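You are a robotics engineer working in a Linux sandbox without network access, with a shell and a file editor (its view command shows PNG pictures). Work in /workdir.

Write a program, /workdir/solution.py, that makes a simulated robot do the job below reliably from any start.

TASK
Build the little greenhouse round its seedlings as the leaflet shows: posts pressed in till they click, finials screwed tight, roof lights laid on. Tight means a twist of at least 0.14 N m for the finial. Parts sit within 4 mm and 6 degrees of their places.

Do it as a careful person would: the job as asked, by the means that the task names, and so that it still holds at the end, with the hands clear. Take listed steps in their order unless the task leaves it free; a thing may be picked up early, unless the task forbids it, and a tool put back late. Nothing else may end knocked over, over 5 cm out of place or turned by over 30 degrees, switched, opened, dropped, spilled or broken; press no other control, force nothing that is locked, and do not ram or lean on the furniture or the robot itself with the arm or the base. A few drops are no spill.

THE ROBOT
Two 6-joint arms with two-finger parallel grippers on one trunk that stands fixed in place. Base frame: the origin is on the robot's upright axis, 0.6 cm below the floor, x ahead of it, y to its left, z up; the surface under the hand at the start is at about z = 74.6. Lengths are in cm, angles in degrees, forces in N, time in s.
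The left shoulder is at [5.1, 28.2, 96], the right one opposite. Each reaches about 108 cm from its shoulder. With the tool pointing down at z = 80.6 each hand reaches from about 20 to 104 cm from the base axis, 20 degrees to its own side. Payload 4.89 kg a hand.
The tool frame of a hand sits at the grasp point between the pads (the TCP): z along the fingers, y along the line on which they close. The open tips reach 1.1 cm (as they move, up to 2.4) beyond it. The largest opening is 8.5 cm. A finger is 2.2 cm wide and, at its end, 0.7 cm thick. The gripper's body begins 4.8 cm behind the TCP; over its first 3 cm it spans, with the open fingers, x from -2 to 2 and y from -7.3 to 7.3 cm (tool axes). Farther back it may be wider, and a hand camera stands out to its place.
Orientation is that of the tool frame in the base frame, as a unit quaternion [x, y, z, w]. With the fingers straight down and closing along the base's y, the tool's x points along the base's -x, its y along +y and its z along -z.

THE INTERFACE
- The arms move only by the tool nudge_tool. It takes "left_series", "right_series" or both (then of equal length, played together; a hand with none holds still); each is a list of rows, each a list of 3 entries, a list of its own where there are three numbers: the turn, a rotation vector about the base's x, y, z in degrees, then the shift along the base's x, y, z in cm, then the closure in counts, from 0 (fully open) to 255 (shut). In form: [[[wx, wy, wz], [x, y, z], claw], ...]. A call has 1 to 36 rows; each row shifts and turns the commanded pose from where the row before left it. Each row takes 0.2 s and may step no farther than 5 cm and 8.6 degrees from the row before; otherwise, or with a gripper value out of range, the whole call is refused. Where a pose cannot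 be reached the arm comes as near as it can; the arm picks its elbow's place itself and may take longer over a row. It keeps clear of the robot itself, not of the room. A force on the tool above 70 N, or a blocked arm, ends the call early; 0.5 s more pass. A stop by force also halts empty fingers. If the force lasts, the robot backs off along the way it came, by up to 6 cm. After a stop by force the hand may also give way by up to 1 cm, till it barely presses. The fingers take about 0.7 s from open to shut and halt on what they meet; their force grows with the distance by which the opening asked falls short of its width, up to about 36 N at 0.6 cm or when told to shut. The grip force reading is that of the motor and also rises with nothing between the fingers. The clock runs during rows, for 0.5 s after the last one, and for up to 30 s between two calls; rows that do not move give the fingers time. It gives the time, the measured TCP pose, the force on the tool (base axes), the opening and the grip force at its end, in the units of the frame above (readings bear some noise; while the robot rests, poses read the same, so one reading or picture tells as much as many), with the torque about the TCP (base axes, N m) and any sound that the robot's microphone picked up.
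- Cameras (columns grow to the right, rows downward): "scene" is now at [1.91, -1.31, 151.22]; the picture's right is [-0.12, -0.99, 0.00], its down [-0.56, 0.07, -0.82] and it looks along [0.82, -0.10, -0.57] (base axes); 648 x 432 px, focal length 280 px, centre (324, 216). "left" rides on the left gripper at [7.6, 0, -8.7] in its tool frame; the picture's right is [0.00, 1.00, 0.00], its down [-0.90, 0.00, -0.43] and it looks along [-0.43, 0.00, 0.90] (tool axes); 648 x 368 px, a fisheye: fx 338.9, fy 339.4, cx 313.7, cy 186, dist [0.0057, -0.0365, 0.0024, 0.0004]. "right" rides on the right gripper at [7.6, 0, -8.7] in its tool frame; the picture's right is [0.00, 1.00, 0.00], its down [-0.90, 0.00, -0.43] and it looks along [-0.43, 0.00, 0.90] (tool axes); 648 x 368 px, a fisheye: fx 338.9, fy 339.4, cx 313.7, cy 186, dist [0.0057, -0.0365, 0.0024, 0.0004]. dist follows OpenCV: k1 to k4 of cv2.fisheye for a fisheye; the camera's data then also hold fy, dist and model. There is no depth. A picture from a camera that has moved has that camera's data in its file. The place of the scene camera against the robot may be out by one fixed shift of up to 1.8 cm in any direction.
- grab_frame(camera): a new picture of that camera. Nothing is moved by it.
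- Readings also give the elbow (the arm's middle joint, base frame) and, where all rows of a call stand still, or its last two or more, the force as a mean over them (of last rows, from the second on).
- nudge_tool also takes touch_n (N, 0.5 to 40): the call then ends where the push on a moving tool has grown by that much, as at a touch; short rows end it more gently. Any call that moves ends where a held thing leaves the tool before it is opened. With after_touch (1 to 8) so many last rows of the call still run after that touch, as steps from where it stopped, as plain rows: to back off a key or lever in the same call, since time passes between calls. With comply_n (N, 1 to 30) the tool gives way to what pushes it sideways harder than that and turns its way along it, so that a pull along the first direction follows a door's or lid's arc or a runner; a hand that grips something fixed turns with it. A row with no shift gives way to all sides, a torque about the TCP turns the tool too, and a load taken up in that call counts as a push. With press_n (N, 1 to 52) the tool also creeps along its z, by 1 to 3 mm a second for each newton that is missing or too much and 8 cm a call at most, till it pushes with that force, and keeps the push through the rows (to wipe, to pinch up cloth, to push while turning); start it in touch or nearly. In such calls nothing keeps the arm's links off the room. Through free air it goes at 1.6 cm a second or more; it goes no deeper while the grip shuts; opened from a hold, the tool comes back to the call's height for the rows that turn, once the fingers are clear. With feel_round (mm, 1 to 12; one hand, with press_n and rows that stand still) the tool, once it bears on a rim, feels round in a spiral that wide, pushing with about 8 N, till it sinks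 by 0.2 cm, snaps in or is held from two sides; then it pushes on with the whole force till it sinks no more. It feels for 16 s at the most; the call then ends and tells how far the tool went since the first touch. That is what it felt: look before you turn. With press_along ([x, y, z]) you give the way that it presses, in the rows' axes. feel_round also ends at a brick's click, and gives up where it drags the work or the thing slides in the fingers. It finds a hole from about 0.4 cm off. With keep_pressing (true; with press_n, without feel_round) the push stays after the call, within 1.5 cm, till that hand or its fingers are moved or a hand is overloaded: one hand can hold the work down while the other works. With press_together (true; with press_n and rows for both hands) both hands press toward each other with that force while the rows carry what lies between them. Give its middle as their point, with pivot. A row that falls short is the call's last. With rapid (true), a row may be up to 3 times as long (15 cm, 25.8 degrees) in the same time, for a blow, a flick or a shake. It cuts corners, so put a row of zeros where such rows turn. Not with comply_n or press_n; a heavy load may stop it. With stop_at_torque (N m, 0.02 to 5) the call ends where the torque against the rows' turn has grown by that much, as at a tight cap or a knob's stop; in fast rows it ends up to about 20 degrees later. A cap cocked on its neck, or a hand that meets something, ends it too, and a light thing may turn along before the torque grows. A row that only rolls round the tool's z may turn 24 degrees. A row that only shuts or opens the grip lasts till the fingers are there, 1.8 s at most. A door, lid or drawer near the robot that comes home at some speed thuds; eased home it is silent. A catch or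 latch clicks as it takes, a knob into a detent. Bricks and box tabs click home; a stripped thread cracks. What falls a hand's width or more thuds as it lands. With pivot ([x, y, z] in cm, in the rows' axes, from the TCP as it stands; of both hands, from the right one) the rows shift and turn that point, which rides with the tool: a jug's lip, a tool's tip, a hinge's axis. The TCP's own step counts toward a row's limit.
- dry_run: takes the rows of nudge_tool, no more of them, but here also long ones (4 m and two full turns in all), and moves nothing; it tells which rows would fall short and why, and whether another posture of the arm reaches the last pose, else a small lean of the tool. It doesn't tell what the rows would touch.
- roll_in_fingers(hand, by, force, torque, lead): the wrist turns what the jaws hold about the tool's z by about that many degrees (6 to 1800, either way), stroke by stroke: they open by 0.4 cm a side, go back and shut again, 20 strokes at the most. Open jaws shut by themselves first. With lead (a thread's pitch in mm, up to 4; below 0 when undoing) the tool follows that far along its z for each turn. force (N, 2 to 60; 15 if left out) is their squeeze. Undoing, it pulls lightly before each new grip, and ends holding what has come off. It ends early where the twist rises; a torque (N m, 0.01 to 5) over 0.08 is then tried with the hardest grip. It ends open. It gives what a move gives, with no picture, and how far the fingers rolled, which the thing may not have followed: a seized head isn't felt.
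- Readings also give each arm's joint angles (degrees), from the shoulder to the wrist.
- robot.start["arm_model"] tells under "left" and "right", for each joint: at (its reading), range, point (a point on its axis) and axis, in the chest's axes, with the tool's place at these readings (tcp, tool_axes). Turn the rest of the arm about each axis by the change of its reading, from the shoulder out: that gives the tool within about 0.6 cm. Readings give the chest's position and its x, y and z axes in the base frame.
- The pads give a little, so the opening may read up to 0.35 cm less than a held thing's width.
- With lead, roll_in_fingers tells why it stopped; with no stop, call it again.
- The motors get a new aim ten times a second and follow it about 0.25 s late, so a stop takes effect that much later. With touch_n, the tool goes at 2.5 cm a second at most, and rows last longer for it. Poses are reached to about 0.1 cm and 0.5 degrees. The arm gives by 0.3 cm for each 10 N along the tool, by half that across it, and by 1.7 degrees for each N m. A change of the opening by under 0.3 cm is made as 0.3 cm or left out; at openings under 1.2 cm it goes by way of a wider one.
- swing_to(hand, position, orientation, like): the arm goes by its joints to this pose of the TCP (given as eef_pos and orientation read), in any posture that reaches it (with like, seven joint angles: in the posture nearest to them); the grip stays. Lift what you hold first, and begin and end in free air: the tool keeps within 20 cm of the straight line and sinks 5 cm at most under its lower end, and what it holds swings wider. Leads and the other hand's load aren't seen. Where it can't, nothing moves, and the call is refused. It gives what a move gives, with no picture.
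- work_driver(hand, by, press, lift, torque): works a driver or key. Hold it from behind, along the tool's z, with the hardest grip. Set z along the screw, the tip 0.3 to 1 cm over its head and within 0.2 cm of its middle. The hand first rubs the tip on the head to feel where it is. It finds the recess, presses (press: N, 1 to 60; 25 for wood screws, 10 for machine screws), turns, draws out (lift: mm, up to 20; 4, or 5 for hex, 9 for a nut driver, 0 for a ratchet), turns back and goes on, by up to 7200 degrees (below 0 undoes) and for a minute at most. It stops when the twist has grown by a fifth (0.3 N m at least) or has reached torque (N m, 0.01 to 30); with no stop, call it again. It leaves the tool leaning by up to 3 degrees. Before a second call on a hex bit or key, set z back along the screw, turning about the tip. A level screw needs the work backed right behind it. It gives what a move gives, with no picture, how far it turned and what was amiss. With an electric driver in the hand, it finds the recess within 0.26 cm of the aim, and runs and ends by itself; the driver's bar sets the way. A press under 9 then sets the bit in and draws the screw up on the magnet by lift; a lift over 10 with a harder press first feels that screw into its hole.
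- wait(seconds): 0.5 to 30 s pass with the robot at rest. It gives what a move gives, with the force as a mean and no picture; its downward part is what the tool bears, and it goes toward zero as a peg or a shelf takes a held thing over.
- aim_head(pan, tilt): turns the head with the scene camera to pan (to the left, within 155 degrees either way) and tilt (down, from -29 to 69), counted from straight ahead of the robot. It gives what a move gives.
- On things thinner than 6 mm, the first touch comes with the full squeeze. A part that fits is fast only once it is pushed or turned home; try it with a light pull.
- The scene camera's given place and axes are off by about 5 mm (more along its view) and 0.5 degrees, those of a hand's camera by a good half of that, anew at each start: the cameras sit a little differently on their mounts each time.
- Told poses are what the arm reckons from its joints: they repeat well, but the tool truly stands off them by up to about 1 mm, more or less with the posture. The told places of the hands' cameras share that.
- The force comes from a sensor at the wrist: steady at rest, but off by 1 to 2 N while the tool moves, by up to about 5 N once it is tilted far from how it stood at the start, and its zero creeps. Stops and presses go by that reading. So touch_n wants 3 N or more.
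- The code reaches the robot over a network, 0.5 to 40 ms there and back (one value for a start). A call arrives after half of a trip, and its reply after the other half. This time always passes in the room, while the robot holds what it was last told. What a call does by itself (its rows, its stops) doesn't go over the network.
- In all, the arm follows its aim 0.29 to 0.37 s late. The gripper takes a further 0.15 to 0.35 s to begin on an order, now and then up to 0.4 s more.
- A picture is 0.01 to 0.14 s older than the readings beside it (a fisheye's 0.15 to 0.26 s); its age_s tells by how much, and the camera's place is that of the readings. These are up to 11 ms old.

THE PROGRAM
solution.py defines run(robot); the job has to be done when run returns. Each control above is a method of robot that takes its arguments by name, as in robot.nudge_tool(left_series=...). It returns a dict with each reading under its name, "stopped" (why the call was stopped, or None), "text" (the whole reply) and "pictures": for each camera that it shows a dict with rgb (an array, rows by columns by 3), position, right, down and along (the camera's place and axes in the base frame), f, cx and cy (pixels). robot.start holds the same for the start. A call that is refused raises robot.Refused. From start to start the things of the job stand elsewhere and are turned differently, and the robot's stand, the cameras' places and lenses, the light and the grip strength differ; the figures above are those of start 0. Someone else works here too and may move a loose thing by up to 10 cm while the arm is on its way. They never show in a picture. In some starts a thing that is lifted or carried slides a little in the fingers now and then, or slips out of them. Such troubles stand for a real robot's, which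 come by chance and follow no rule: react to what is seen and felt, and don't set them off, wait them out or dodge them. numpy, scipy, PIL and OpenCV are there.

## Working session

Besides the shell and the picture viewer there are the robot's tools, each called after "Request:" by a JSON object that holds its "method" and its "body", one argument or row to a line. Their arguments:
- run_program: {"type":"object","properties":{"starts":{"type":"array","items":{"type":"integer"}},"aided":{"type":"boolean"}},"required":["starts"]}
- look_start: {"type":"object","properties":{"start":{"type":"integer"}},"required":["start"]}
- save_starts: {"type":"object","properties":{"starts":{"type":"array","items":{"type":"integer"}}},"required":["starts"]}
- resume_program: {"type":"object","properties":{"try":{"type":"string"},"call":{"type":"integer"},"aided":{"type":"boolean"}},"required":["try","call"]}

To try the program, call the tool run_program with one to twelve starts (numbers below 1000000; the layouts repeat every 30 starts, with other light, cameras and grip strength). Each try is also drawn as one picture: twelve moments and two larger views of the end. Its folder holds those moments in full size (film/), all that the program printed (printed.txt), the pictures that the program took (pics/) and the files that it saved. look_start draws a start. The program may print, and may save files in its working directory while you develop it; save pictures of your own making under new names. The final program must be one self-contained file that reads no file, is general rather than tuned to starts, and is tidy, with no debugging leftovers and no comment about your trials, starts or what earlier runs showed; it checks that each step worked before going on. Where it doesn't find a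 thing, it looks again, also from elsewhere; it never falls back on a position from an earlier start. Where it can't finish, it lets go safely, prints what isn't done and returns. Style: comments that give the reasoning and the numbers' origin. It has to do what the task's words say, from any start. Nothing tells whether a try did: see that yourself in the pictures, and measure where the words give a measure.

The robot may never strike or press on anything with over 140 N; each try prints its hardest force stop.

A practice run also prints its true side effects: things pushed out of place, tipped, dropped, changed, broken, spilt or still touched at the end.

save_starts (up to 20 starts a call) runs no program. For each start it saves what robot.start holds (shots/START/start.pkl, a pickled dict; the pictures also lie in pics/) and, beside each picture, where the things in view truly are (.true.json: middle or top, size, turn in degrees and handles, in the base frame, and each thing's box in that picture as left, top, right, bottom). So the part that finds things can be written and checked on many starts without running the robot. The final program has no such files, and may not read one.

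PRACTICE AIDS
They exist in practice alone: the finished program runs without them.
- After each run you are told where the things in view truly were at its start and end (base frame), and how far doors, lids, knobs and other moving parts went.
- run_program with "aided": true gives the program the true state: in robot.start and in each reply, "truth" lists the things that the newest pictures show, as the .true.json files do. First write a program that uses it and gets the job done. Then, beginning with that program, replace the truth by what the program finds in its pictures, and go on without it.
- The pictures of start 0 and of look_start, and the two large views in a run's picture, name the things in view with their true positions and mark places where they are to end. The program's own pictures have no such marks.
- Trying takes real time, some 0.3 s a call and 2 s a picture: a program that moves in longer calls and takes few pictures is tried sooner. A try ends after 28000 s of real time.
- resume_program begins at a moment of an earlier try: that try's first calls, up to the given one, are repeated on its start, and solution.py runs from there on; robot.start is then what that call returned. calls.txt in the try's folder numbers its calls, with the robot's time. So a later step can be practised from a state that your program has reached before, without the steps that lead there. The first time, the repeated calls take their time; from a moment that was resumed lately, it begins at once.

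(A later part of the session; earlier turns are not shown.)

```bash
cd /workdir && cat src/50_arm.py src/60_plan.py
```

```text
# ---------------------------------------------------------------- the arms

SIDES = {'left': 1, 'right': -1}
FULL_STRETCH = 80.8         # upper arm and forearm together are 81.7 long
DOWN = pose(turn=(0, 180, 0))


def arm_base(side):
    return np.array([6, 42 * side, 96])


def posture(side, T):
    """For tool poses: the distance from shoulder to wrist, the last joint's angle, and the three wrist
    joints' places. The link lengths are those of the robot's arm model."""
    x, z = T[..., :3, 0], T[..., :3, 2]
    third = T[..., :3, 3] - 24.2 * z
    dx, dy = np.moveaxis((third - arm_base(side))[..., :2], -1, 0)
    swing = np.arctan2(dy, dx) + side * np.arcsin(np.minimum(1, 13.4 / np.hypot(dx, dy)))
    aside = np.stack([-np.sin(swing), np.cos(swing), 0 * swing], -1)
    back = unit(np.cross(aside, z))
    second = third + 10 * back
    first = second + 13.4 * side * aside
    roll = np.degrees(np.arctan2(dot(np.cross(back, x), z), dot(back, x)))
    return norm(first - arm_base(side), axis=-1), roll, np.stack([first, second, third], -2)


def raised(T, height):
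    return upright(z=height) @ T


def within_reach(side, T):
    """The pose, drawn toward the shoulder if the arm is too short for it."""
    step = upright(*0.2 * unit((arm_base(side) - T[:3, 3])[:2]))
    for _ in range(300):
        if posture(side, T)[0] <= FULL_STRETCH:
            break
        T = step @ T
    return T


def between(side, start, end, step):
    """Poses along a straight line, no more than a row apart; the last joint keeps off its stop."""
    rolls = posture(side, start)[1], posture(side, end)[1]
    count = max(1, int(np.ceil(norm(end[:3, 3] - start[:3, 3]) / step)), int(abs(rolls[1] - rolls[0]) / 9))
    while True:
        way = [start]
        for share in np.arange(1, count + 1) / count:
            T = start + share * (end - start)
            z = T[:3, 2] = unit(T[:3, 2])
            wrist = posture(side, T)[2]
            x = apply(pose(turn=z * np.interp(share, (0, 1), rolls)), unit(wrist[1] - wrist[2]))
            T[:3, :2] = np.column_stack([x, np.cross(z, x)])
            way.append(T)
        if all(norm(turn_of(b @ inv(a))) < 8.4 for a, b in zip(way, way[1:])):
            return way[1:]
        count += 1


def gripper_points(shut, opened):
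    """Points on the fingers, between two openings, and half a cm outside the rest of the hand."""
    tip, y = tip_reach(shut), opened / 2
    fingers = [(x, b, z) for x in (-1.1, -0.4, 0.4, 1.1) for b, z in (
        (y, tip), (y + 0.8, tip), (y + 1.4, tip - 0.7), (y + 1.5, tip - 2.2))]
    links = [(x, b, z) for x in (-2.2, -0.8, 0.8, 2.2) for b, z in (
        (y + 0.8, tip - 3.7), (y + 2, tip - 3.6), (y + 3.4, tip - 3.8), (y / 2 + 5, -4), (7.2, -6.5))]
    body = [(4.3 * np.cos(a), 4.3 * np.sin(a), z) for a in np.arange(12) * np.pi / 6 for z in (-7.5, -12, -17)]
    camera = itertools.product((-6.5, 6, 8.2, 10.3), (-2.8, -1, 1, 2.8), (-7.4, -12.5))
    return np.array([(x, i * b, z) for x, b, z in fingers + links for i in BOTH] + body + list(camera))


WRIST_HOUSING = 6.5 * np.array([(0, 0, -1)] + [(r * np.cos(a), r * np.sin(a), z) for a in np.arange(8) * np.pi / 4
                                               for r, z in ((0.7, -0.7), (1, 0))])


def arm_points(side, T, points):
    return np.vstack([apply(T, points), *(posture(side, T)[2][:, None] + WRIST_HOUSING)])


class Trouble(Exception):
    """A step has not worked."""


class GivenUp(Exception):
    """A step has failed too often."""


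class Hand:
    def __init__(self, robot, name):
        self.robot, self.name, self.side = robot, name, SIDES[name]
        self.mount = np.eye(4)      # the camera's true pose against its told one
        self.closure, self.sounds = 0, ''
        self.load = None            # what the fingers hold,
        self.grip = None            # its pose in them when last known,
        self.origin = None          # and the pose and parent that it was lifted from
        self.note(robot.start)

    def note(self, reply):
        turn = Rotation.from_quat(reply[self.name + '_orientation']).as_rotvec(degrees=True)
        self.T = pose(reply[self.name + '_eef_pos'], turn)
        self.width = reply[self.name + '_width']
        self.sounds += str(reply.get('heard', ''))

    def order(self, control, **arguments):
        try:
            reply = getattr(self.robot, control)(**arguments)
        except self.robot.Refused as refusal:
            raise Trouble(f'the robot refuses: {refusal}') from None
        self.note(reply)
        return reply

    @property
    def empty(self):
        return self.width < 0.2     # half the thinnest part

    def play(self, way, **options):
        """Runs through the poses, a row each; returns why it stopped early, if so. The rows start from
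        the measured pose, so every move also makes good what the one before missed."""
        rows = [[turn_of(b @ inv(a)).tolist(), (b - a)[:3, 3].tolist(), self.closure]
                for a, b in zip([self.T, *way], way)]
        for first in range(0, len(rows), 36):
            stopped = self.order('nudge_tool', **{self.name + '_series': rows[first:first + 36]}, **options)['stopped']
            if self.load and (self.empty or 'left the tool' in str(stopped)):
                raise Trouble(f'the {self.load.kind} has slipped out')
            if stopped:
                return stopped

    def move(self, *stations, step=3.5):
        """A move through free air, with a last row to come to rest in."""
        way = [T for a, b in zip([self.T, *stations], stations) for T in between(self.side, a, b, step)]
        stopped = self.play(way + way[-1:])
        if stopped:
            raise Trouble(stopped)

    def feel(self, goal, step=0.15, force=4):
        """A slow move that ends at a touch; says whether it touched."""
        return bool(self.play(between(self.side, self.T, goal, step), touch_n=force))

    def settle(self, goal, points=((0, 0, 0),), within=0.06):
        """Corrects until these points, in the tool's frame, are where the goal has them."""
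        for _ in range(4):
            if norm((apply(goal, points) - apply(self.T, points)) * (1, 1, 0.4), axis=1).max() < within:
                break
            self.play(between(self.side, self.T, goal, 2))

    def ask_for(self, width):
        """Sets the opening that the fingers take up during the next move."""
        self.closure = int(np.clip(round(255 * (1 - width / 8.5)), 0, 255))

    def open_to(self, width):
        self.ask_for(width)
        self.play([self.T])

    def look(self):
        return View(self.robot.grab_frame(camera=self.name)['pictures'][self.name], self)


# ---------------------------------------------------------------- planning

class Handling:
    """How a kind of part is held.

    folds: how many turns about its upright leave it looking the same.
    entry: how far it slides down into its place.
    low:   the height above its foot that the finger tips go down to.
    bite:  how far above the tips it is pinched.
    spots: where it can be pinched: x, y, the side that the camera is on, and its width there.
    """

    def __init__(self, folds, entry, low, bite, spots, tilts=(0, 10, 20, 30)):
        self.entry = entry
        self.turns = np.array([upright(yaw=360 * k / folds) for k in range(folds)])
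        self.grasps, self.widths, self.tilts = [], [], []
        for (x, y, yaw, width), tilt in itertools.product(spots, tilts):
            # Tilting about the closing line brings the wrist nearer; a shallow pinch then
            # moves toward the pads' lower corner.
            T, tip = upright(x, y, 0, yaw + 180) @ pose(turn=(0, -tilt, 0)) @ DOWN, tip_reach(width)
            T[:2, 3] -= T[:2, :3] @ (max(0, 1.1 - bite) * min(1, tilt / 30), 0, tip - bite)
            T[2, 3] = low + abs(T[2, :3]) @ (1.1, 0, tip)
            self.grasps.append(T)
            self.widths.append(width)
            self.tilts.append(tilt)


# Long parts are pinched off their middle, so that the camera, 7.7 cm to the side, sees one end go in.
FAR = (0, 10, 20, 30, 40, 50)
ENDWAYS = (0, -10, -18, -25, 10)        # leaning further the other way would hide that end
HANDLING = {
    'plinth': Handling(2, 0, 1.5, 0.5, [(6, 0, yaw, 2) for yaw in (0, 180)] + [
        (9.6, y, yaw, 3.6) for y in (-2.8, 2.8) for yaw in (90, 270)], (0, 10, 20)),
    'pot': Handling(24, 1.2, 2.2, 1.2, [(0, 0, 0, 4.22)], FAR),
    'post': Handling(4, 1.2, 7.0, 1.5, [(0, 0, 0, 1.8)]),
    'long pane': Handling(2, 10, 7.0, 1.5, [(5.75, 0, 0, 0.4)], ENDWAYS),
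    'short pane': Handling(2, 10, 7.0, 1.5, [(2.25, 0, 0, 0.4)], ENDWAYS),
    'gable': Handling(2, 0.8, 1.4, 1.4, [(1.5, 0, 0, 1.8)]),
    'beam': Handling(2, 1.9, 0.15, 0.4, [(3.2, 0, 0, 2.4)]),
    'finial': Handling(24, 0.9, 0.15, 0.45, [(0, 0, 0, 2.2)], FAR),
    'roof light': Handling(2, 1.2, 1.38, 0.65, [(0, 0, yaw, 1.47) for yaw in range(0, 180, 30)], FAR),
}
SLOPE = pose((0, 4.38, EAVES + 2.86), (-30, 0, 0)) @ upright(z=-0.6)
# The leaflet's steps: the kind of part, and its places on the plinth.
STEPS = {
    'pot': [upright(x, y, DECK - 1.2) for x, y in SEATS],
    'post': [upright(x, y, DECK) for x, y in SOCKETS],
    'long pane': [upright(0, 6.3 * i, DECK) for i in BOTH],
    'short pane': [upright(9.8 * i, 0, DECK, 90) for i in BOTH],
    'gable': [upright(9.8 * i, 0, EAVES, 90) for i in BOTH],
    'beam': [upright(0, 0, RIDGE)],
    'finial': [upright(9.8 * i, 0, RIDGE + 1) for i in BOTH],
    'roof light': [SLOPE, upright(yaw=180) @ SLOPE],
}
APPROACH = 4.5      # from this far above a grasp the open fingers are clear of any part


def efforts(scene, kind, poses, building=False, spare=0.2):
    """How awkward it is to hold a part at each of these poses, by pose, arm, grasp and turn of the
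    part; inf where the arm is too short, or would meet the wall."""
    handling = HANDLING[kind]
    poses = np.asarray(poses)[:, None] @ handling.turns
    result = np.empty((len(poses), 2, len(handling.grasps), len(handling.turns)), np.float32)
    for g, (grasp, pinch_tilt) in enumerate(zip(handling.grasps, handling.tilts)):
        T = raised(poses @ grasp, max(APPROACH, handling.entry + 2) if building else APPROACH)
        tilt = np.degrees(np.arccos(np.clip(-T[..., 2, 2], -1, 1)))
        for a, side in enumerate(SIDES.values()):
            stretch, roll, wrist = posture(side, T)
            cost = (tilt / 25) ** 2 + abs(pinch_tilt) / 40 + abs(roll) / 300 + 1.5 * ramp(stretch, 76, 80) ** 2
            cost[(stretch > FULL_STRETCH - spare) | (abs(roll) > 160) | (tilt > 51)
                 | (apply(inv(scene.table.T), wrist)[..., 1].min(-1) < 6)] = np.inf
            # A finial is screwed about the tool's axis, so that has to be its own.
            result[:, a, g] = np.inf if building and kind == 'finial' and pinch_tilt else cost
    return result


def crowding(things, side, T, width, slack):
    """The cost of having little room round the hand; inf if it would touch."""
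    points = arm_points(side, T, gripper_points(width, width + 2 * slack))
    gap = gaps([t for t in things if t.kind != 'table'], points).min()
    return np.inf if gap < 0.12 or gaps(things[:1], points).min() < 0.1 else 3 * ramp(gap, 1.2, 0) ** 2


def cheapest(costs, extra, most=400):
    """The index with the least cost + extra(index), and that sum. Extras are dear, so few are asked for."""
    best = None, np.inf
    for flat in np.argsort(costs, axis=None)[:most]:
        index = np.unravel_index(flat, np.shape(costs))
        if costs[index] >= best[1]:
            break
        best = min(best, (index, costs[index] + extra(*index)), key=lambda b: b[1])
    return best


class Carry:
    """The best arm and grasp to bring a part from one pose to another; cost is inf if there is none.
    A slide keeps the part's ends as they are, where a carry may swap them."""

    def __init__(self, scene, part, start, end, building=False, slide=False, busy=None):
        handling, things = HANDLING[part.kind], scene.others(part)
        costs = [efforts(scene, part.kind, [start])[0], efforts(scene, part.kind, [end], building)[0]]
        if slide:
            costs = [sum(costs) / 2] * 2
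        chosen = {}

        def extra(a, g):
            def room(T, slack):
                return crowding(things, list(SIDES.values())[a], T @ handling.grasps[g], handling.widths[g], slack)

            take = cheapest(costs[0][a, g], lambda t: room(start @ handling.turns[t], 0.7))
            put = take if slide else cheapest(costs[1][a, g], lambda t: room(end @ handling.turns[t], 0.5))
            chosen[a, g] = take[0], put[0]
            return take[1] + put[1] - least[a, g]

        least = costs[0].min(-1) + costs[1].min(-1)
        index, self.cost = cheapest(least + [[0.7 * (name != busy)] for name in SIDES], extra)
        if index:
            self.arm = list(SIDES)[index[0]]
            self.grasp, self.width = handling.grasps[index[1]], handling.widths[index[1]]
            self.take_turn, self.put_turn = (handling.turns[t] for t in chosen[index])


def footprint(scene, things, move=np.eye(4)):
    """Points round the things, just above the table, after this move."""
    points = np.vstack([apply(move @ t.T, t.shape.rim) for t in things])
    points[:, 2] = scene.level + 0.1
    return points


def in_the_way(scene, thing, goal):
    """What a thing would meet if it slid to the goal, or leave without room for the fingers, and the
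    points that it sweeps."""
    start, turn = thing.T, yaw_of(inv(thing.T) @ goal)
    moves = [pose(share * (goal - start)[:3, 3]) @ start @ upright(yaw=share * turn) @ inv(start)
             for share in np.linspace(0, 1, 9)]
    swept = [footprint(scene, family(thing, scene.things), move) for move in moves]
    met = []
    for other in scene.others(thing, scene.table):
        before, least, after = (sideways_gap(other, points) for points in (swept[0], np.vstack(swept), swept[-1]))
        loose = other.kind in STEPS and not other.parent
        if least < min(1, before - 0.05) or loose and after < min(3.2, before - 0.05):
            met.append(other)
    return met, np.vstack(swept)


def sideways_gap(thing, points):
    """The least distance, seen from above, between a thing and the points."""
    hull = ConvexHull(apply(thing.T, thing.shape.corners)[:, :2], qhull_options='QJ').equations
    return (points[:, :2] @ hull[:, :2].T + hull[:, 2]).max(1).min()


def spare_place(scene, part, goals, avoid):
    """A free place on the table, off the points to avoid, that a part can be brought to and from
    which it can go on to one of its goals."""
    yaws = [0] if len(HANDLING[part.kind].turns) > 4 else range(0, 180, 30)
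    spots = np.array([scene.table.T @ upright(x, y, 0, yaw)
                      for x in np.arange(4, 42, 2) for y in np.arange(10, 116, 2) for yaw in yaws])
    others = scene.others(part, scene.table)

    def room(T):
        stand_in = Thing(part.kind, T)
        foot = footprint(scene, [stand_in])
        near = [t for t in others if norm((apply(t.T, t.shape.middle) - T[:3, 3])[:2]) < t.shape.radius + part.shape.radius + 4]
        gap = min([sideways_gap(stand_in, avoid)] + [sideways_gap(t, foot) for t in near])
        return np.inf if gap < 2.5 else 2 * ramp(gap, 5, 2.5)

    spots = spots[[scene.on_table(apply(T, part.shape.corners), 2.5).all() and norm((T - part.T)[:2, 3]) > 1 for T in spots]]
    there = efforts(scene, part.kind, spots).min(-1)
    now = efforts(scene, part.kind, [part.T]).min(-1)
    later = efforts(scene, part.kind, goals, building=True).min((0, -1))
    costs = (now + there).min((1, 2)) + (there + later).min((1, 2)) + norm(spots[:, :2, 3] - part.T[:2, 3], axis=1) / 30

    def extra(i):
        cost = room(spots[i])
        return cost if cost == np.inf else cost + Carry(scene, part, part.T, spots[i]).cost - (now[0] + there[i]).min()

    index, _ = cheapest(costs, extra, 4000)
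    return index and spots[index]


def shifts(T, xs, ys, yaws):
    """Poses round this one, and the cost of moving a thing so far."""
    grid = np.array(list(itertools.product(xs, ys, yaws)))
    poses = np.array([upright(x, y) @ T @ upright(yaw=yaw) for x, y, yaw in grid])
    return poses, norm(grid[:, :2], axis=1) / 3 + abs(grid[:, 2]) / 20 + 2 * grid.any(1)


def best_shift(scene, thing, handle, poses, costs, serves=lambda: True):
    """The best of these poses that a thing can be slid to by its handle, once loose parts are cleared."""
    def extra(i):
        start, cost = thing.T, 0
        if not np.allclose(poses[i], start):
            met, swept = in_the_way(scene, thing, poses[i])
            if not scene.on_table(swept, 1.5).all() or any(t.parent or t.kind not in STEPS for t in met):
                return np.inf
            cost = 4 * len(met) + Carry(scene, handle, handle.T, poses[i] @ inv(start) @ handle.T, slide=True).cost / 3
        thing.T = poses[i]
        good = cost < np.inf and serves()
        thing.T = start
        return cost if good else np.inf

    index, _ = cheapest(costs, extra, 3000)
    return index and poses[index]


def building_site(scene, plinth):
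    """Where the plinth has to stand for the arms to reach every place on it, with a little to spare."""
    sites, costs = shifts(plinth.T, range(-26, 4, 2), range(-10, 26, 2), range(-75, 91, 15))
    for kind, places in STEPS.items():
        parts = [t.T for t in scene.all(kind)]
        take = efforts(scene, kind, parts, spare=0.8).min(-1)
        if kind == 'long pane':
            if not np.isfinite(take).any((1, 2)).all():
                # Their rack will be turned toward the left arm, and sweeps a circle as it goes.
                rack = inv(sites) @ scene.all('pane rack')[0].T[:, 3]
                costs = costs + 8 * (norm(np.maximum(abs(rack[:, :2]) - (11.8, 8.3), 0), axis=1) < 12.8)
            take = np.array([[0], [200]])
        elif kind in ('post', 'short pane'):
            take = np.minimum(take, 200).mean(0)
        else:
            take = np.minimum(take, 4).mean(0)  # these can be stood on the table to change hands
        for place in places[:1] if kind == 'pot' else places:
            put = efforts(scene, kind, sites @ place, building=True, spare=1.1).min(-1)
            costs = costs + (take + put).min((1, 2)) / 2
    return best_shift(scene, plinth, plinth, sites, costs)


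def rack_site(scene, handle, home, panes, places, last):
    """Where the pane rack has to be slid, by the pane that serves as its handle, for one of the panes to
    get to the first of the places. Before the last pane leaves it, it has to be back about at `home`."""
    rack, kind = handle.parent, panes[0].kind
    sites, costs = shifts(home, range(-8, 5), (-6, -4, -2, -1, 0, 1, 2), range(-80, 81, 10))
    sites, costs = np.array([rack.T, *sites]), np.array([-1, *costs])
    off = inv(home) @ sites
    costs[(norm(off[:, :2, 3], axis=1) > 3.2) | (off[:, 0, 0] < np.cos(np.radians(21)))] += np.inf if last else 3
    takes = [efforts(scene, kind, sites @ pane.local, spare=1.1).min(-1) for pane in panes]
    for take, pane in zip(takes, panes):
        take[0] = efforts(scene, kind, [pane.T]).min(-1)    # where it stands, nothing needs to be spared
    puts = efforts(scene, kind, places, building=True).min(-1)
    jobs = np.array([[(take + put).min((1, 2)) for take in takes] for put in puts])
    costs += np.where(jobs[0].min(0) < np.inf, np.minimum(jobs, 25).mean((0, 1)), np.inf)
    return best_shift(scene, rack, handle, sites, costs, lambda: any(
        Carry(scene, pane, pane.T, places[0], building=True).cost < np.inf for pane in panes))
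```

```bash
cd /workdir && cat src/70_job.py
```

```text
# ---------------------------------------------------------------- the job

KIT = ['beam', 'pane rack', 'post rack'] + 2 * ['gable'] + 2 * ['roof light'] + 5 * ['pot'] + 2 * ['finial']


class Builder:
    def __init__(self, robot):
        self.scene = Scene()
        self.hands = {name: Hand(robot, name) for name in SIDES}
        self.busy, self.house = 'left', None
        self.lost = None    # a thing that has to be found again before the work goes on
        self.homes = {}     # where things stood before they were slid
        self.outlooks = itertools.cycle(((0, 0), (6, -12), (-6, 12)))
        self.to_do = {kind: list(places) for kind, places in STEPS.items()}

    # ---- getting about

    def travel(self, hand, goal):
        """Goes up, across and down, as low as leaves 2 cm round the hand and its load."""
        points = gripper_points(hand.width, max(hand.width, 8.5 * (1 - hand.closure / 255)))
        if hand.load:
            points = np.vstack([points, apply(hand.load.local, hand.load.shape.rim)])
        things, start, goal = self.scene.others(hand), hand.T, within_reach(hand.side, goal)

        def room(T):
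            return gaps(things, arm_points(hand.side, T, points)).min()

        best = -np.inf, None
        for rise, back in sorted(itertools.product(range(0, 27, 3), (0, 8, 16)), key=sum):
            top = min(start[2, 3], goal[2, 3]) + rise
            ends = [within_reach(hand.side, raised(T, max(0, top - T[2, 3]))) for T in (start, goal)]
            way = [ends[0], *[upright(-back) @ T for T in ends if back], ends[1]]
            least = min(room(T) for a, b in zip(way, way[1:]) for T in between(hand.side, a, b, 2))
            best = max(best, (least, way), key=lambda b: b[0])
            if least > 2:
                break
        if best[0] < 0.1:
            raise Trouble('there is no free way')
        hand.move(*best[1], goal)

    def park(self, hand):
        self.travel(hand, upright(38, 32 * hand.side, 106) @ DOWN)

    def use(self, name):
        """The hand of that name, with the other one out of its way."""
        if self.busy != name:
            self.park(self.hands['left' if name == 'right' else 'right'])
            self.busy = name
        return self.hands[name]

    def look_at(self, target, distance=44, name=None):
        hand = self.use(name or ('left' if target[1] > 0 else 'right'))
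        for tilt in range(0, 41, 5):
            # The part of the picture that the fingers leave free is centred 14 degrees off the tool's axis.
            T = pose(target, (0, -tilt, 0)) @ DOWN @ pose((0.24 * distance - 7.7, 0, 8.6 - 0.97 * distance))
            while apply(inv(self.scene.table.T), posture(hand.side, T)[2])[:, 1].min() < 8:
                T = upright(y=1) @ T
            if posture(hand.side, T)[0] < 79:
                break
        hand.closure = 0
        self.travel(hand, T)
        return hand.look()

    # ---- finding the things

    def look_all_over(self):
        """Pictures of the whole table, each time from somewhat other places."""
        rounds = {'right': ((14, 26), (42, 26), (40, 58), (16, 58)), 'left': ((14, 98), (38, 98), (38, 66), (16, 66))}
        corner = self.scene.table.T @ upright(*next(self.outlooks))
        return [self.look_at(apply(corner, (x, y, 0)), name=name) for name in rounds for x, y in rounds[name]]

    def survey(self):
        scene = self.scene = Scene()
        views, self.busy = [], 'left'
        for x, y in ((60, 22), (52, 28), (70, 20)):
            for hand in self.hands.values():
                hand.move(raised(hand.T, max(0, 104 - hand.T[2, 3])), upright(x, y * hand.side, 110) @ DOWN)
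                views.append(hand.look())
            if scene.find_table(views, 74.6):
                break
        else:
            raise Trouble('the table is not seen')
        views += self.look_all_over()
        self.house = scene.add('plinth', views, height=0.8)
        if not self.house:
            raise Trouble('the plinth is not seen')
        scene.find_table(views, self.house.T[2, 3])
        scene.calibrate(views)
        scene.find_bystanders(views)
        missing = [kind for kind in KIT if not scene.add(kind, views)]
        if missing:
            views += self.look_all_over()
        for kind in missing:
            if not scene.add(kind, views):
                raise Trouble(f'a {kind} is not seen')
        scene.calibrate(views)

    def play_of(self, thing):
        """How far off a thing is likely to be. What doesn't stand on the table top may also lean."""
        lean = 0.6 * (thing.T[2, 3] > self.scene.level + 0.4)
        return np.array([0.15, 0.15, 0.03 * (thing is self.house), lean, lean, 0.75])

    def track(self, thing, views):
        if not self.scene.follow(thing, views, self.play_of(thing)):
            self.lost = thing
            raise Trouble(f'the {thing.kind} is not where it was')

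    def find_again(self, thing):
        """Looks from three sides at where a thing was, and measures all that stands there."""
        scene, centre = self.scene, np.array([*thing.T[:2, 3], self.scene.level])
        views = [self.look_at(centre + offset, name=self.busy) for offset in ((0, 0, 0), (-9, 8, 0), (7, -8, 0))]
        near = [t for t in scene.others(thing) if norm(t.T[:3, 3] - centre) < 18
                and t.kind in HANDLING and not t.parent]
        for t in [thing, *near]:
            lean = 2 * self.play_of(t)[3]
            if scene.follow(t, views, (0.15, 0.15, 0.1 * lean, lean, lean, 1)):
                continue
            t = t.parent or t
            if not (scene.seek(t, views, t.T[:3, 3], (14, 14)) or scene.seek(t, self.look_all_over())):
                raise Trouble(f'a {t.kind} is not seen')

    # ---- handling

    def grasp(self, part, carry):
        """Shuts the fingers on a part, and returns the hand."""
        hand, before = self.use(carry.arm), part.T
        grasp = carry.take_turn @ carry.grasp
        hand.ask_for(carry.width + 1.4)
        self.travel(hand, raised(part.T @ grasp, 8))
        # The part may be moved while the hand is on its way, so it looks again just before going in.
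        for _ in range(2):
            self.track(part, [hand.look()])
            goal = part.T @ grasp
            if norm((goal - before @ grasp)[:3, 3]) > 0.8:
                raise Trouble(f'the {part.kind} has moved')
            hand.move(within_reach(hand.side, raised(goal, APPROACH)))
        self.lost = part
        if hand.feel(goal, 0.4) and (hand.T - goal)[2, 3] > 0.4:
            hand.move(raised(hand.T, 4))
            raise Trouble(f'the fingers meet something above the {part.kind}')
        hand.settle(goal, within=0.08)
        hand.open_to(0)
        if abs(hand.width - carry.width) > min(0.35, carry.width / 2):
            self.let_go(hand)
            raise Trouble(f'the fingers have missed the {part.kind}')
        self.lost = None
        return hand

    def pick_up(self, part, carry):
        hand = self.grasp(part, carry)
        part.T = part.T @ carry.take_turn
        hand.origin = part.T, part.parent
        # The pads centre the part between them and square it with their faces.
        off = inv(hand.T) @ part.T @ carry.grasp
        part.parent, hand.load = hand, part
        part.local = hand.grip = pose(off[:3, 3] * (1, 0, 1), turn_of(off) * (0, 1, 0)) @ inv(carry.grasp)
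        # A pane that sits wrong in the house has to be drawn out of its grooves.
        lift = APPROACH if hand.origin[1] else max(APPROACH, HANDLING[part.kind].entry + 1)
        hand.move(within_reach(hand.side, raised(hand.T, lift)), step=1.5)
        return hand

    def let_go(self, hand, parent=None):
        if hand.load:
            hand.load.attach(parent)
        hand.load = hand.origin = None
        if hand.closure == 255:
            hand.open_to(hand.width + 1)
        hand.move(within_reach(hand.side, raised(hand.T, APPROACH)), step=1.5)

    def put_down(self, hand, spot, parent=None):
        part = hand.load
        goal = spot @ inv(part.local)
        self.travel(hand, raised(goal, 3))
        hand.settle(within_reach(hand.side, raised(goal, 2.5)), within=0.1)
        hand.feel(raised(goal, 0.5), 0.5) or hand.feel(raised(goal, -0.5))
        self.let_go(hand, parent)
        part.T = spot

    def recover(self):
        """After a step that failed: frees the hand, and finds what has got lost."""
        hand = self.hands[self.busy]
        part, origin = hand.load, hand.origin
        if part:
            hand.order('wait', seconds=0.5)     # by now emptied fingers have shut
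            if hand.empty or not origin:
                self.lost = part
                self.let_go(hand)
                if origin and norm((part.T - origin[0])[:2, 3]) < 2:
                    part.parent, part.T = origin[1], origin[0]
                elif origin:
                    part.T = upright(*part.T[:2, 3], self.scene.level, yaw_of(part.T))
            else:
                self.put_down(hand, *origin)
        if self.lost:
            self.find_again(self.lost)
            self.lost = None

    def persist(self, step, *args):
        for tries_left in reversed(range(6)):
            try:
                self.recover()
                return step(*args)
            except Trouble as trouble:
                print(f'{trouble}; {"trying again" if tries_left else "giving up"}')
                if not tries_left:
                    raise GivenUp(trouble) from None

    # ---- making room and bringing things within reach

    def set_aside(self, part, goals, avoid):
        spot = spare_place(self.scene, part, goals, avoid)
        if spot is None:
            self.lost = part
            raise Trouble(f'the {part.kind} cannot be brought within reach')
        carry = Carry(self.scene, part, part.T, spot, busy=self.busy)
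        self.put_down(self.pick_up(part, carry), spot @ carry.put_turn)

    def slide(self, thing, handle, site):
        """Slides the plinth or the pane rack over the table, after clearing its way."""
        if site is None:
            raise Trouble(f'there is no room to move the {thing.kind}')
        if np.allclose(site, thing.T):
            return
        met, swept = in_the_way(self.scene, thing, site)
        for part in met:
            house = site if thing is self.house else self.house.T
            self.persist(self.set_aside, part, house @ np.array(STEPS[part.kind]), swept)
        carry = Carry(self.scene, handle, handle.T, site @ inv(thing.T) @ handle.T, slide=True, busy=self.busy)
        if carry.cost == np.inf:
            raise Trouble(f'there is no room to take hold of the {thing.kind}')
        hand = self.grasp(handle, carry)
        self.homes.setdefault(thing, thing.T)
        thing.attach(hand)
        hand.load = thing
        blocked = hand.feel(site @ inv(thing.local), 0.5, 15)
        self.let_go(hand)
        self.find_again(thing)
        if blocked or norm((thing.T - site)[:3, 3]) > 1.2 or abs(yaw_of(inv(site) @ thing.T)) > 6:
            raise Trouble(f'the {thing.kind} does not slide')

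    def place_plinth(self):
        self.slide(self.house, self.house, building_site(self.scene, self.house))

    def place_rack(self, kind, places):
        spare = self.stock('short pane')
        racked = [pane for pane in spare if pane.parent]
        if not racked or not all(pane.parent for pane in self.stock(kind)):
            return
        handle = min(racked, key=lambda pane: pane.local[1, 3])
        rack = handle.parent
        home = self.homes.get(rack, rack.T)
        self.slide(rack, handle, rack_site(self.scene, handle, home, self.stock(kind), self.house.T @ places, len(spare) == 1))

    # ---- building

    def stock(self, kind):
        return [t for t in self.scene.all(kind) if t.parent is not self.house]

    def measure(self, hand, gauged=False):
        """One picture shows both the house and the held part, so the camera's errors drop out."""
        view, part, here = hand.look(), hand.load, hand.T
        part.local = hand.grip
        # A part can only pivot between the pads and slide along them, which its weight makes it do downward.
        pads = here @ upright(z=1.3)
        pads[:3, 0] = unit(np.cross(pads[:3, 1], (0, 0, 1)))
        pads[:3, 2] = np.cross(pads[:3, 0], pads[:3, 1])
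        sag, sags = (0.01, ()) if gauged else (0.12, (0.35, 0.7, 1.05))
        if not self.scene.follow(part, [view], (0.1, 0.04, sag, 0.15, 1, 0.15), pads, sags):
            raise Trouble(f'the {part.kind} has slid in the fingers')
        if not self.scene.follow(self.house, [view], self.play_of(self.house)):
            # Close up, the play between the roof's parts can spoil the match.
            hand.move(within_reach(hand.side, raised(here, 12)))
            self.track(self.house, [hand.look()])
            hand.move(here, step=2)

    def insert(self, hand, place):
        """Lowers the held part into its place, till it is felt to have gone all the way."""
        part = hand.load
        entry, pane = HANDLING[part.kind].entry, 'pane' in part.kind
        gauged = part.kind not in ('pot', 'roof light')                 # these two have play to spare
        rest = {'finial': 0.77, 'pot': 0.6}.get(part.kind, 0.3)         # a finial's thread takes it 0.6 above home
        way_in = unit(place[:3, 2] + (0, 0, 1))                         # a roof light has to pass the beam
        foot = part.shape.corners[part.shape.corners[:, 2] < 0.1]

        def goal(height, lean=np.eye(4)):
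            return within_reach(hand.side, self.house.T @ pose(height * way_in) @ place @ lean @ inv(part.local))

        def height():
            return (part.T - self.house.T @ place)[2, 3]

        self.travel(hand, goal(entry + 3))
        for _ in range(3):
            self.measure(hand)
            if gauged:
                # The camera looks along the way that parts slide in the fingers. So the part is first stood
                # on the rim beside its place: that tells how low it hangs, and how far it has to go.
                hand.move(goal(entry + 1.4, upright(y=0.68)), step=1.5)
                if hand.feel(goal(entry - 0.6, upright(y=0.68))):
                    log('gauge', part.kind, height() - entry)
                    part.T = raised(part.T, entry - height())
                    hand.grip = part.local
            hand.move(goal(entry + 0.6), step=1.5)
            self.measure(hand, gauged)
            hand.settle(goal(entry + 0.4), apply(part.local, foot))
            if pane:
                # A pane has 1 mm of play along its length. So the corner that is seen dips into its groove
                # with room to spare, and is pushed lightly home there before the other one comes down.
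                hand.move(goal(entry + 0.25, dipped(part, -0.17, 0.8)))
                if not hand.feel(goal(entry - 0.4, dipped(part, -0.17, 0.8))) or height() < entry + 0.25:
                    hand.move(goal(entry - 0.4, dipped(part, 0.1, 0.8)))
                    hand.feel(goal(entry - 0.5, dipped(part, 0.1, 0)))
                    if not hand.feel(goal(entry - 0.8)) or height() < entry - 0.3:
                        hand.feel(goal(0.5), 0.5, 8)
            elif not hand.feel(goal(entry - 0.6)):
                hand.feel(goal(-0.5))
            # A firmer push gets past chamfers and friction; failing that, the hand feels round for the way in.
            # A pane that stands on a post would only pivot in the fingers.
            for _ in range(0 if pane and height() > entry - 0.3 else 3):
                before = height()
                log('height', height())
                if before > 0.3:
                    hand.feel(goal(-0.8), 0.3, 10)
                if before - height() < 0.15:
                    break
            if height() > rest and not pane:
                hand.play([hand.T] * 2, press_n=8, feel_round=3, press_along=[0, 0, -1])
                hand.move(raised(hand.T, 0.5))      # takes off the 8 N that the arm has given way to
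                hand.feel(raised(hand.T, -entry - 0.8), 0.2, 6)
            log('height', height())
            if height() < rest + 0.3 * (not gauged):
                return
            hand.move(goal(entry + 3), step=1.5)
        raise Trouble(f'the {part.kind} does not go in')

    def press_home(self, hand):
        for force in (22, 32, 40):
            if 'snap' not in hand.sounds:
                hand.feel(raised(hand.T, -3), 0.25, force)
        # Without a click it is drawn out again, unless it holds against that light pull.
        if 'snap' not in hand.sounds and not hand.feel(raised(hand.T, 2), 0.2, 3):
            raise Trouble('the post does not click')

    def screw_tight(self, hand):
        """The thread has six turns of 1 mm, so a twist that rises before five are done means a jam."""
        part, start, turns = hand.load, hand.T, 0
        hand.load = None
        for _ in range(10):
            # 0.2 N m leaves the wrist sensor's error of 0.03 well above the 0.14 asked for.
            reply = hand.order('roll_in_fingers', hand=hand.name, by=800, force=20, torque=0.2, lead=1)
            turns += reply['fingers rolled'] / 360
            tight = 'torque asked for' in str(reply['stopped'])
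            hand.ask_for(hand.width)
            if hand.empty or tight:
                break
            hand.settle(raised(start, 0.15 - 0.1 * min(turns, 6)), within=0.08)
        if not hand.empty and not (tight and turns > 5):
            for _ in range(4):
                if hand.order('roll_in_fingers', hand=hand.name, by=-900, force=30, lead=-1)['stopped']:
                    break
            hand.open_to(0)
        hand.load = part
        if not (tight and turns > 5):
            raise Trouble('the finial does not screw tight')

    def inspect(self, hand, part, place):
        """Looks from the side, where a part that rides up at one end shows it; in doubt, from more sides."""
        views = []
        for offset in ((0, 15 * hand.side, 0), (-12, 0, 0), (0, -15 * hand.side, 0)):
            part.local = place
            views.append(self.look_at(apply(part.T, part.shape.middle) + offset, 27, hand.name))
            self.scene.follow(self.house, views, self.play_of(self.house))
            log('inspect', part.kind)
            seen = self.scene.follow(part, views, (0.05, 0.05, 0.15, 0.5, 1, 0.3))
            off = apply(part.local, part.shape.corners) - apply(place, part.shape.corners)
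            # The least that a part can ride up on is a gable's lip, 0.65 cm high.
            if seen and norm(off.mean(0)) < 0.36 and norm(off, axis=1).max() < 0.6:
                part.local = place
                return
        part.attach(None)
        self.lost = part
        raise Trouble(f'the {part.kind} does not sit right')

    def install(self, kind, place):
        def best():
            goal, parts = self.house.T @ place, self.stock(kind)
            there = [part for part in parts if norm((part.T - goal)[:2, 3]) < 2.5]      # one that sits wrong
            return min(((Carry(self.scene, part, part.T, goal, building=True, busy=self.busy), part)
                        for part in there or parts), key=lambda pair: pair[0].cost)

        carry, part = best()
        if carry.cost == np.inf and not part.parent:
            self.set_aside(part, [self.house.T @ place], footprint(self.scene, [self.house]))
            carry, part = best()
        if carry.cost == np.inf:
            self.lost = part
            raise Trouble(f'the {kind} cannot be brought to its place')
        hand = self.pick_up(part, carry)
        hand.sounds = ''
        self.insert(hand, place @ carry.put_turn)
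        if kind == 'post':
            self.press_home(hand)
        if kind == 'finial':
            self.screw_tight(hand)
        self.let_go(hand, self.house)
        part.local = place
        if kind not in ('post', 'finial'):
            self.inspect(hand, part, place)

    def build(self):
        self.persist(self.survey)
        self.persist(self.place_plinth)
        for kind, places in self.to_do.items():
            if kind != 'pot':
                # The far places come first: nothing is in front of them yet, and the rack may still be turned.
                places.sort(key=lambda place: -norm((self.house.T @ place)[:3, 3] - arm_base(1)))
            while places:
                if 'pane' in kind:
                    self.persist(self.place_rack, kind, np.array(places))
                self.persist(self.install, kind, places[0])
                del places[0]

    def finish(self):
        """Puts down what a hand may still hold, and takes the hands clear."""
        hand = self.hands[self.busy]
        with contextlib.suppress(Trouble):
            self.recover()
        with contextlib.suppress(Trouble):
            if hand.load:
                hand.feel(raised(hand.T, -30), 0.5)
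                self.let_go(hand)
        with contextlib.suppress(Trouble):
            self.park(hand)


def dipped(pane, shift, rise):
    """A pane shifted along its length, with its hind corner raised."""
    half = pane.shape.corners[:, 0].max()
    return pose((half + shift, 0, 0), (0, np.degrees(rise / (2 * half)), 0)) @ upright(-half)


def run(robot):
    builder = Builder(robot)
    try:
        builder.build()
        print('The greenhouse is built.')
    except GivenUp as trouble:
        left = ', '.join(f'{len(places)} x {kind}' for kind, places in builder.to_do.items() if places)
        print(f'Not finished, since {trouble}. Still to be fitted: {left}.')
    builder.finish()
```

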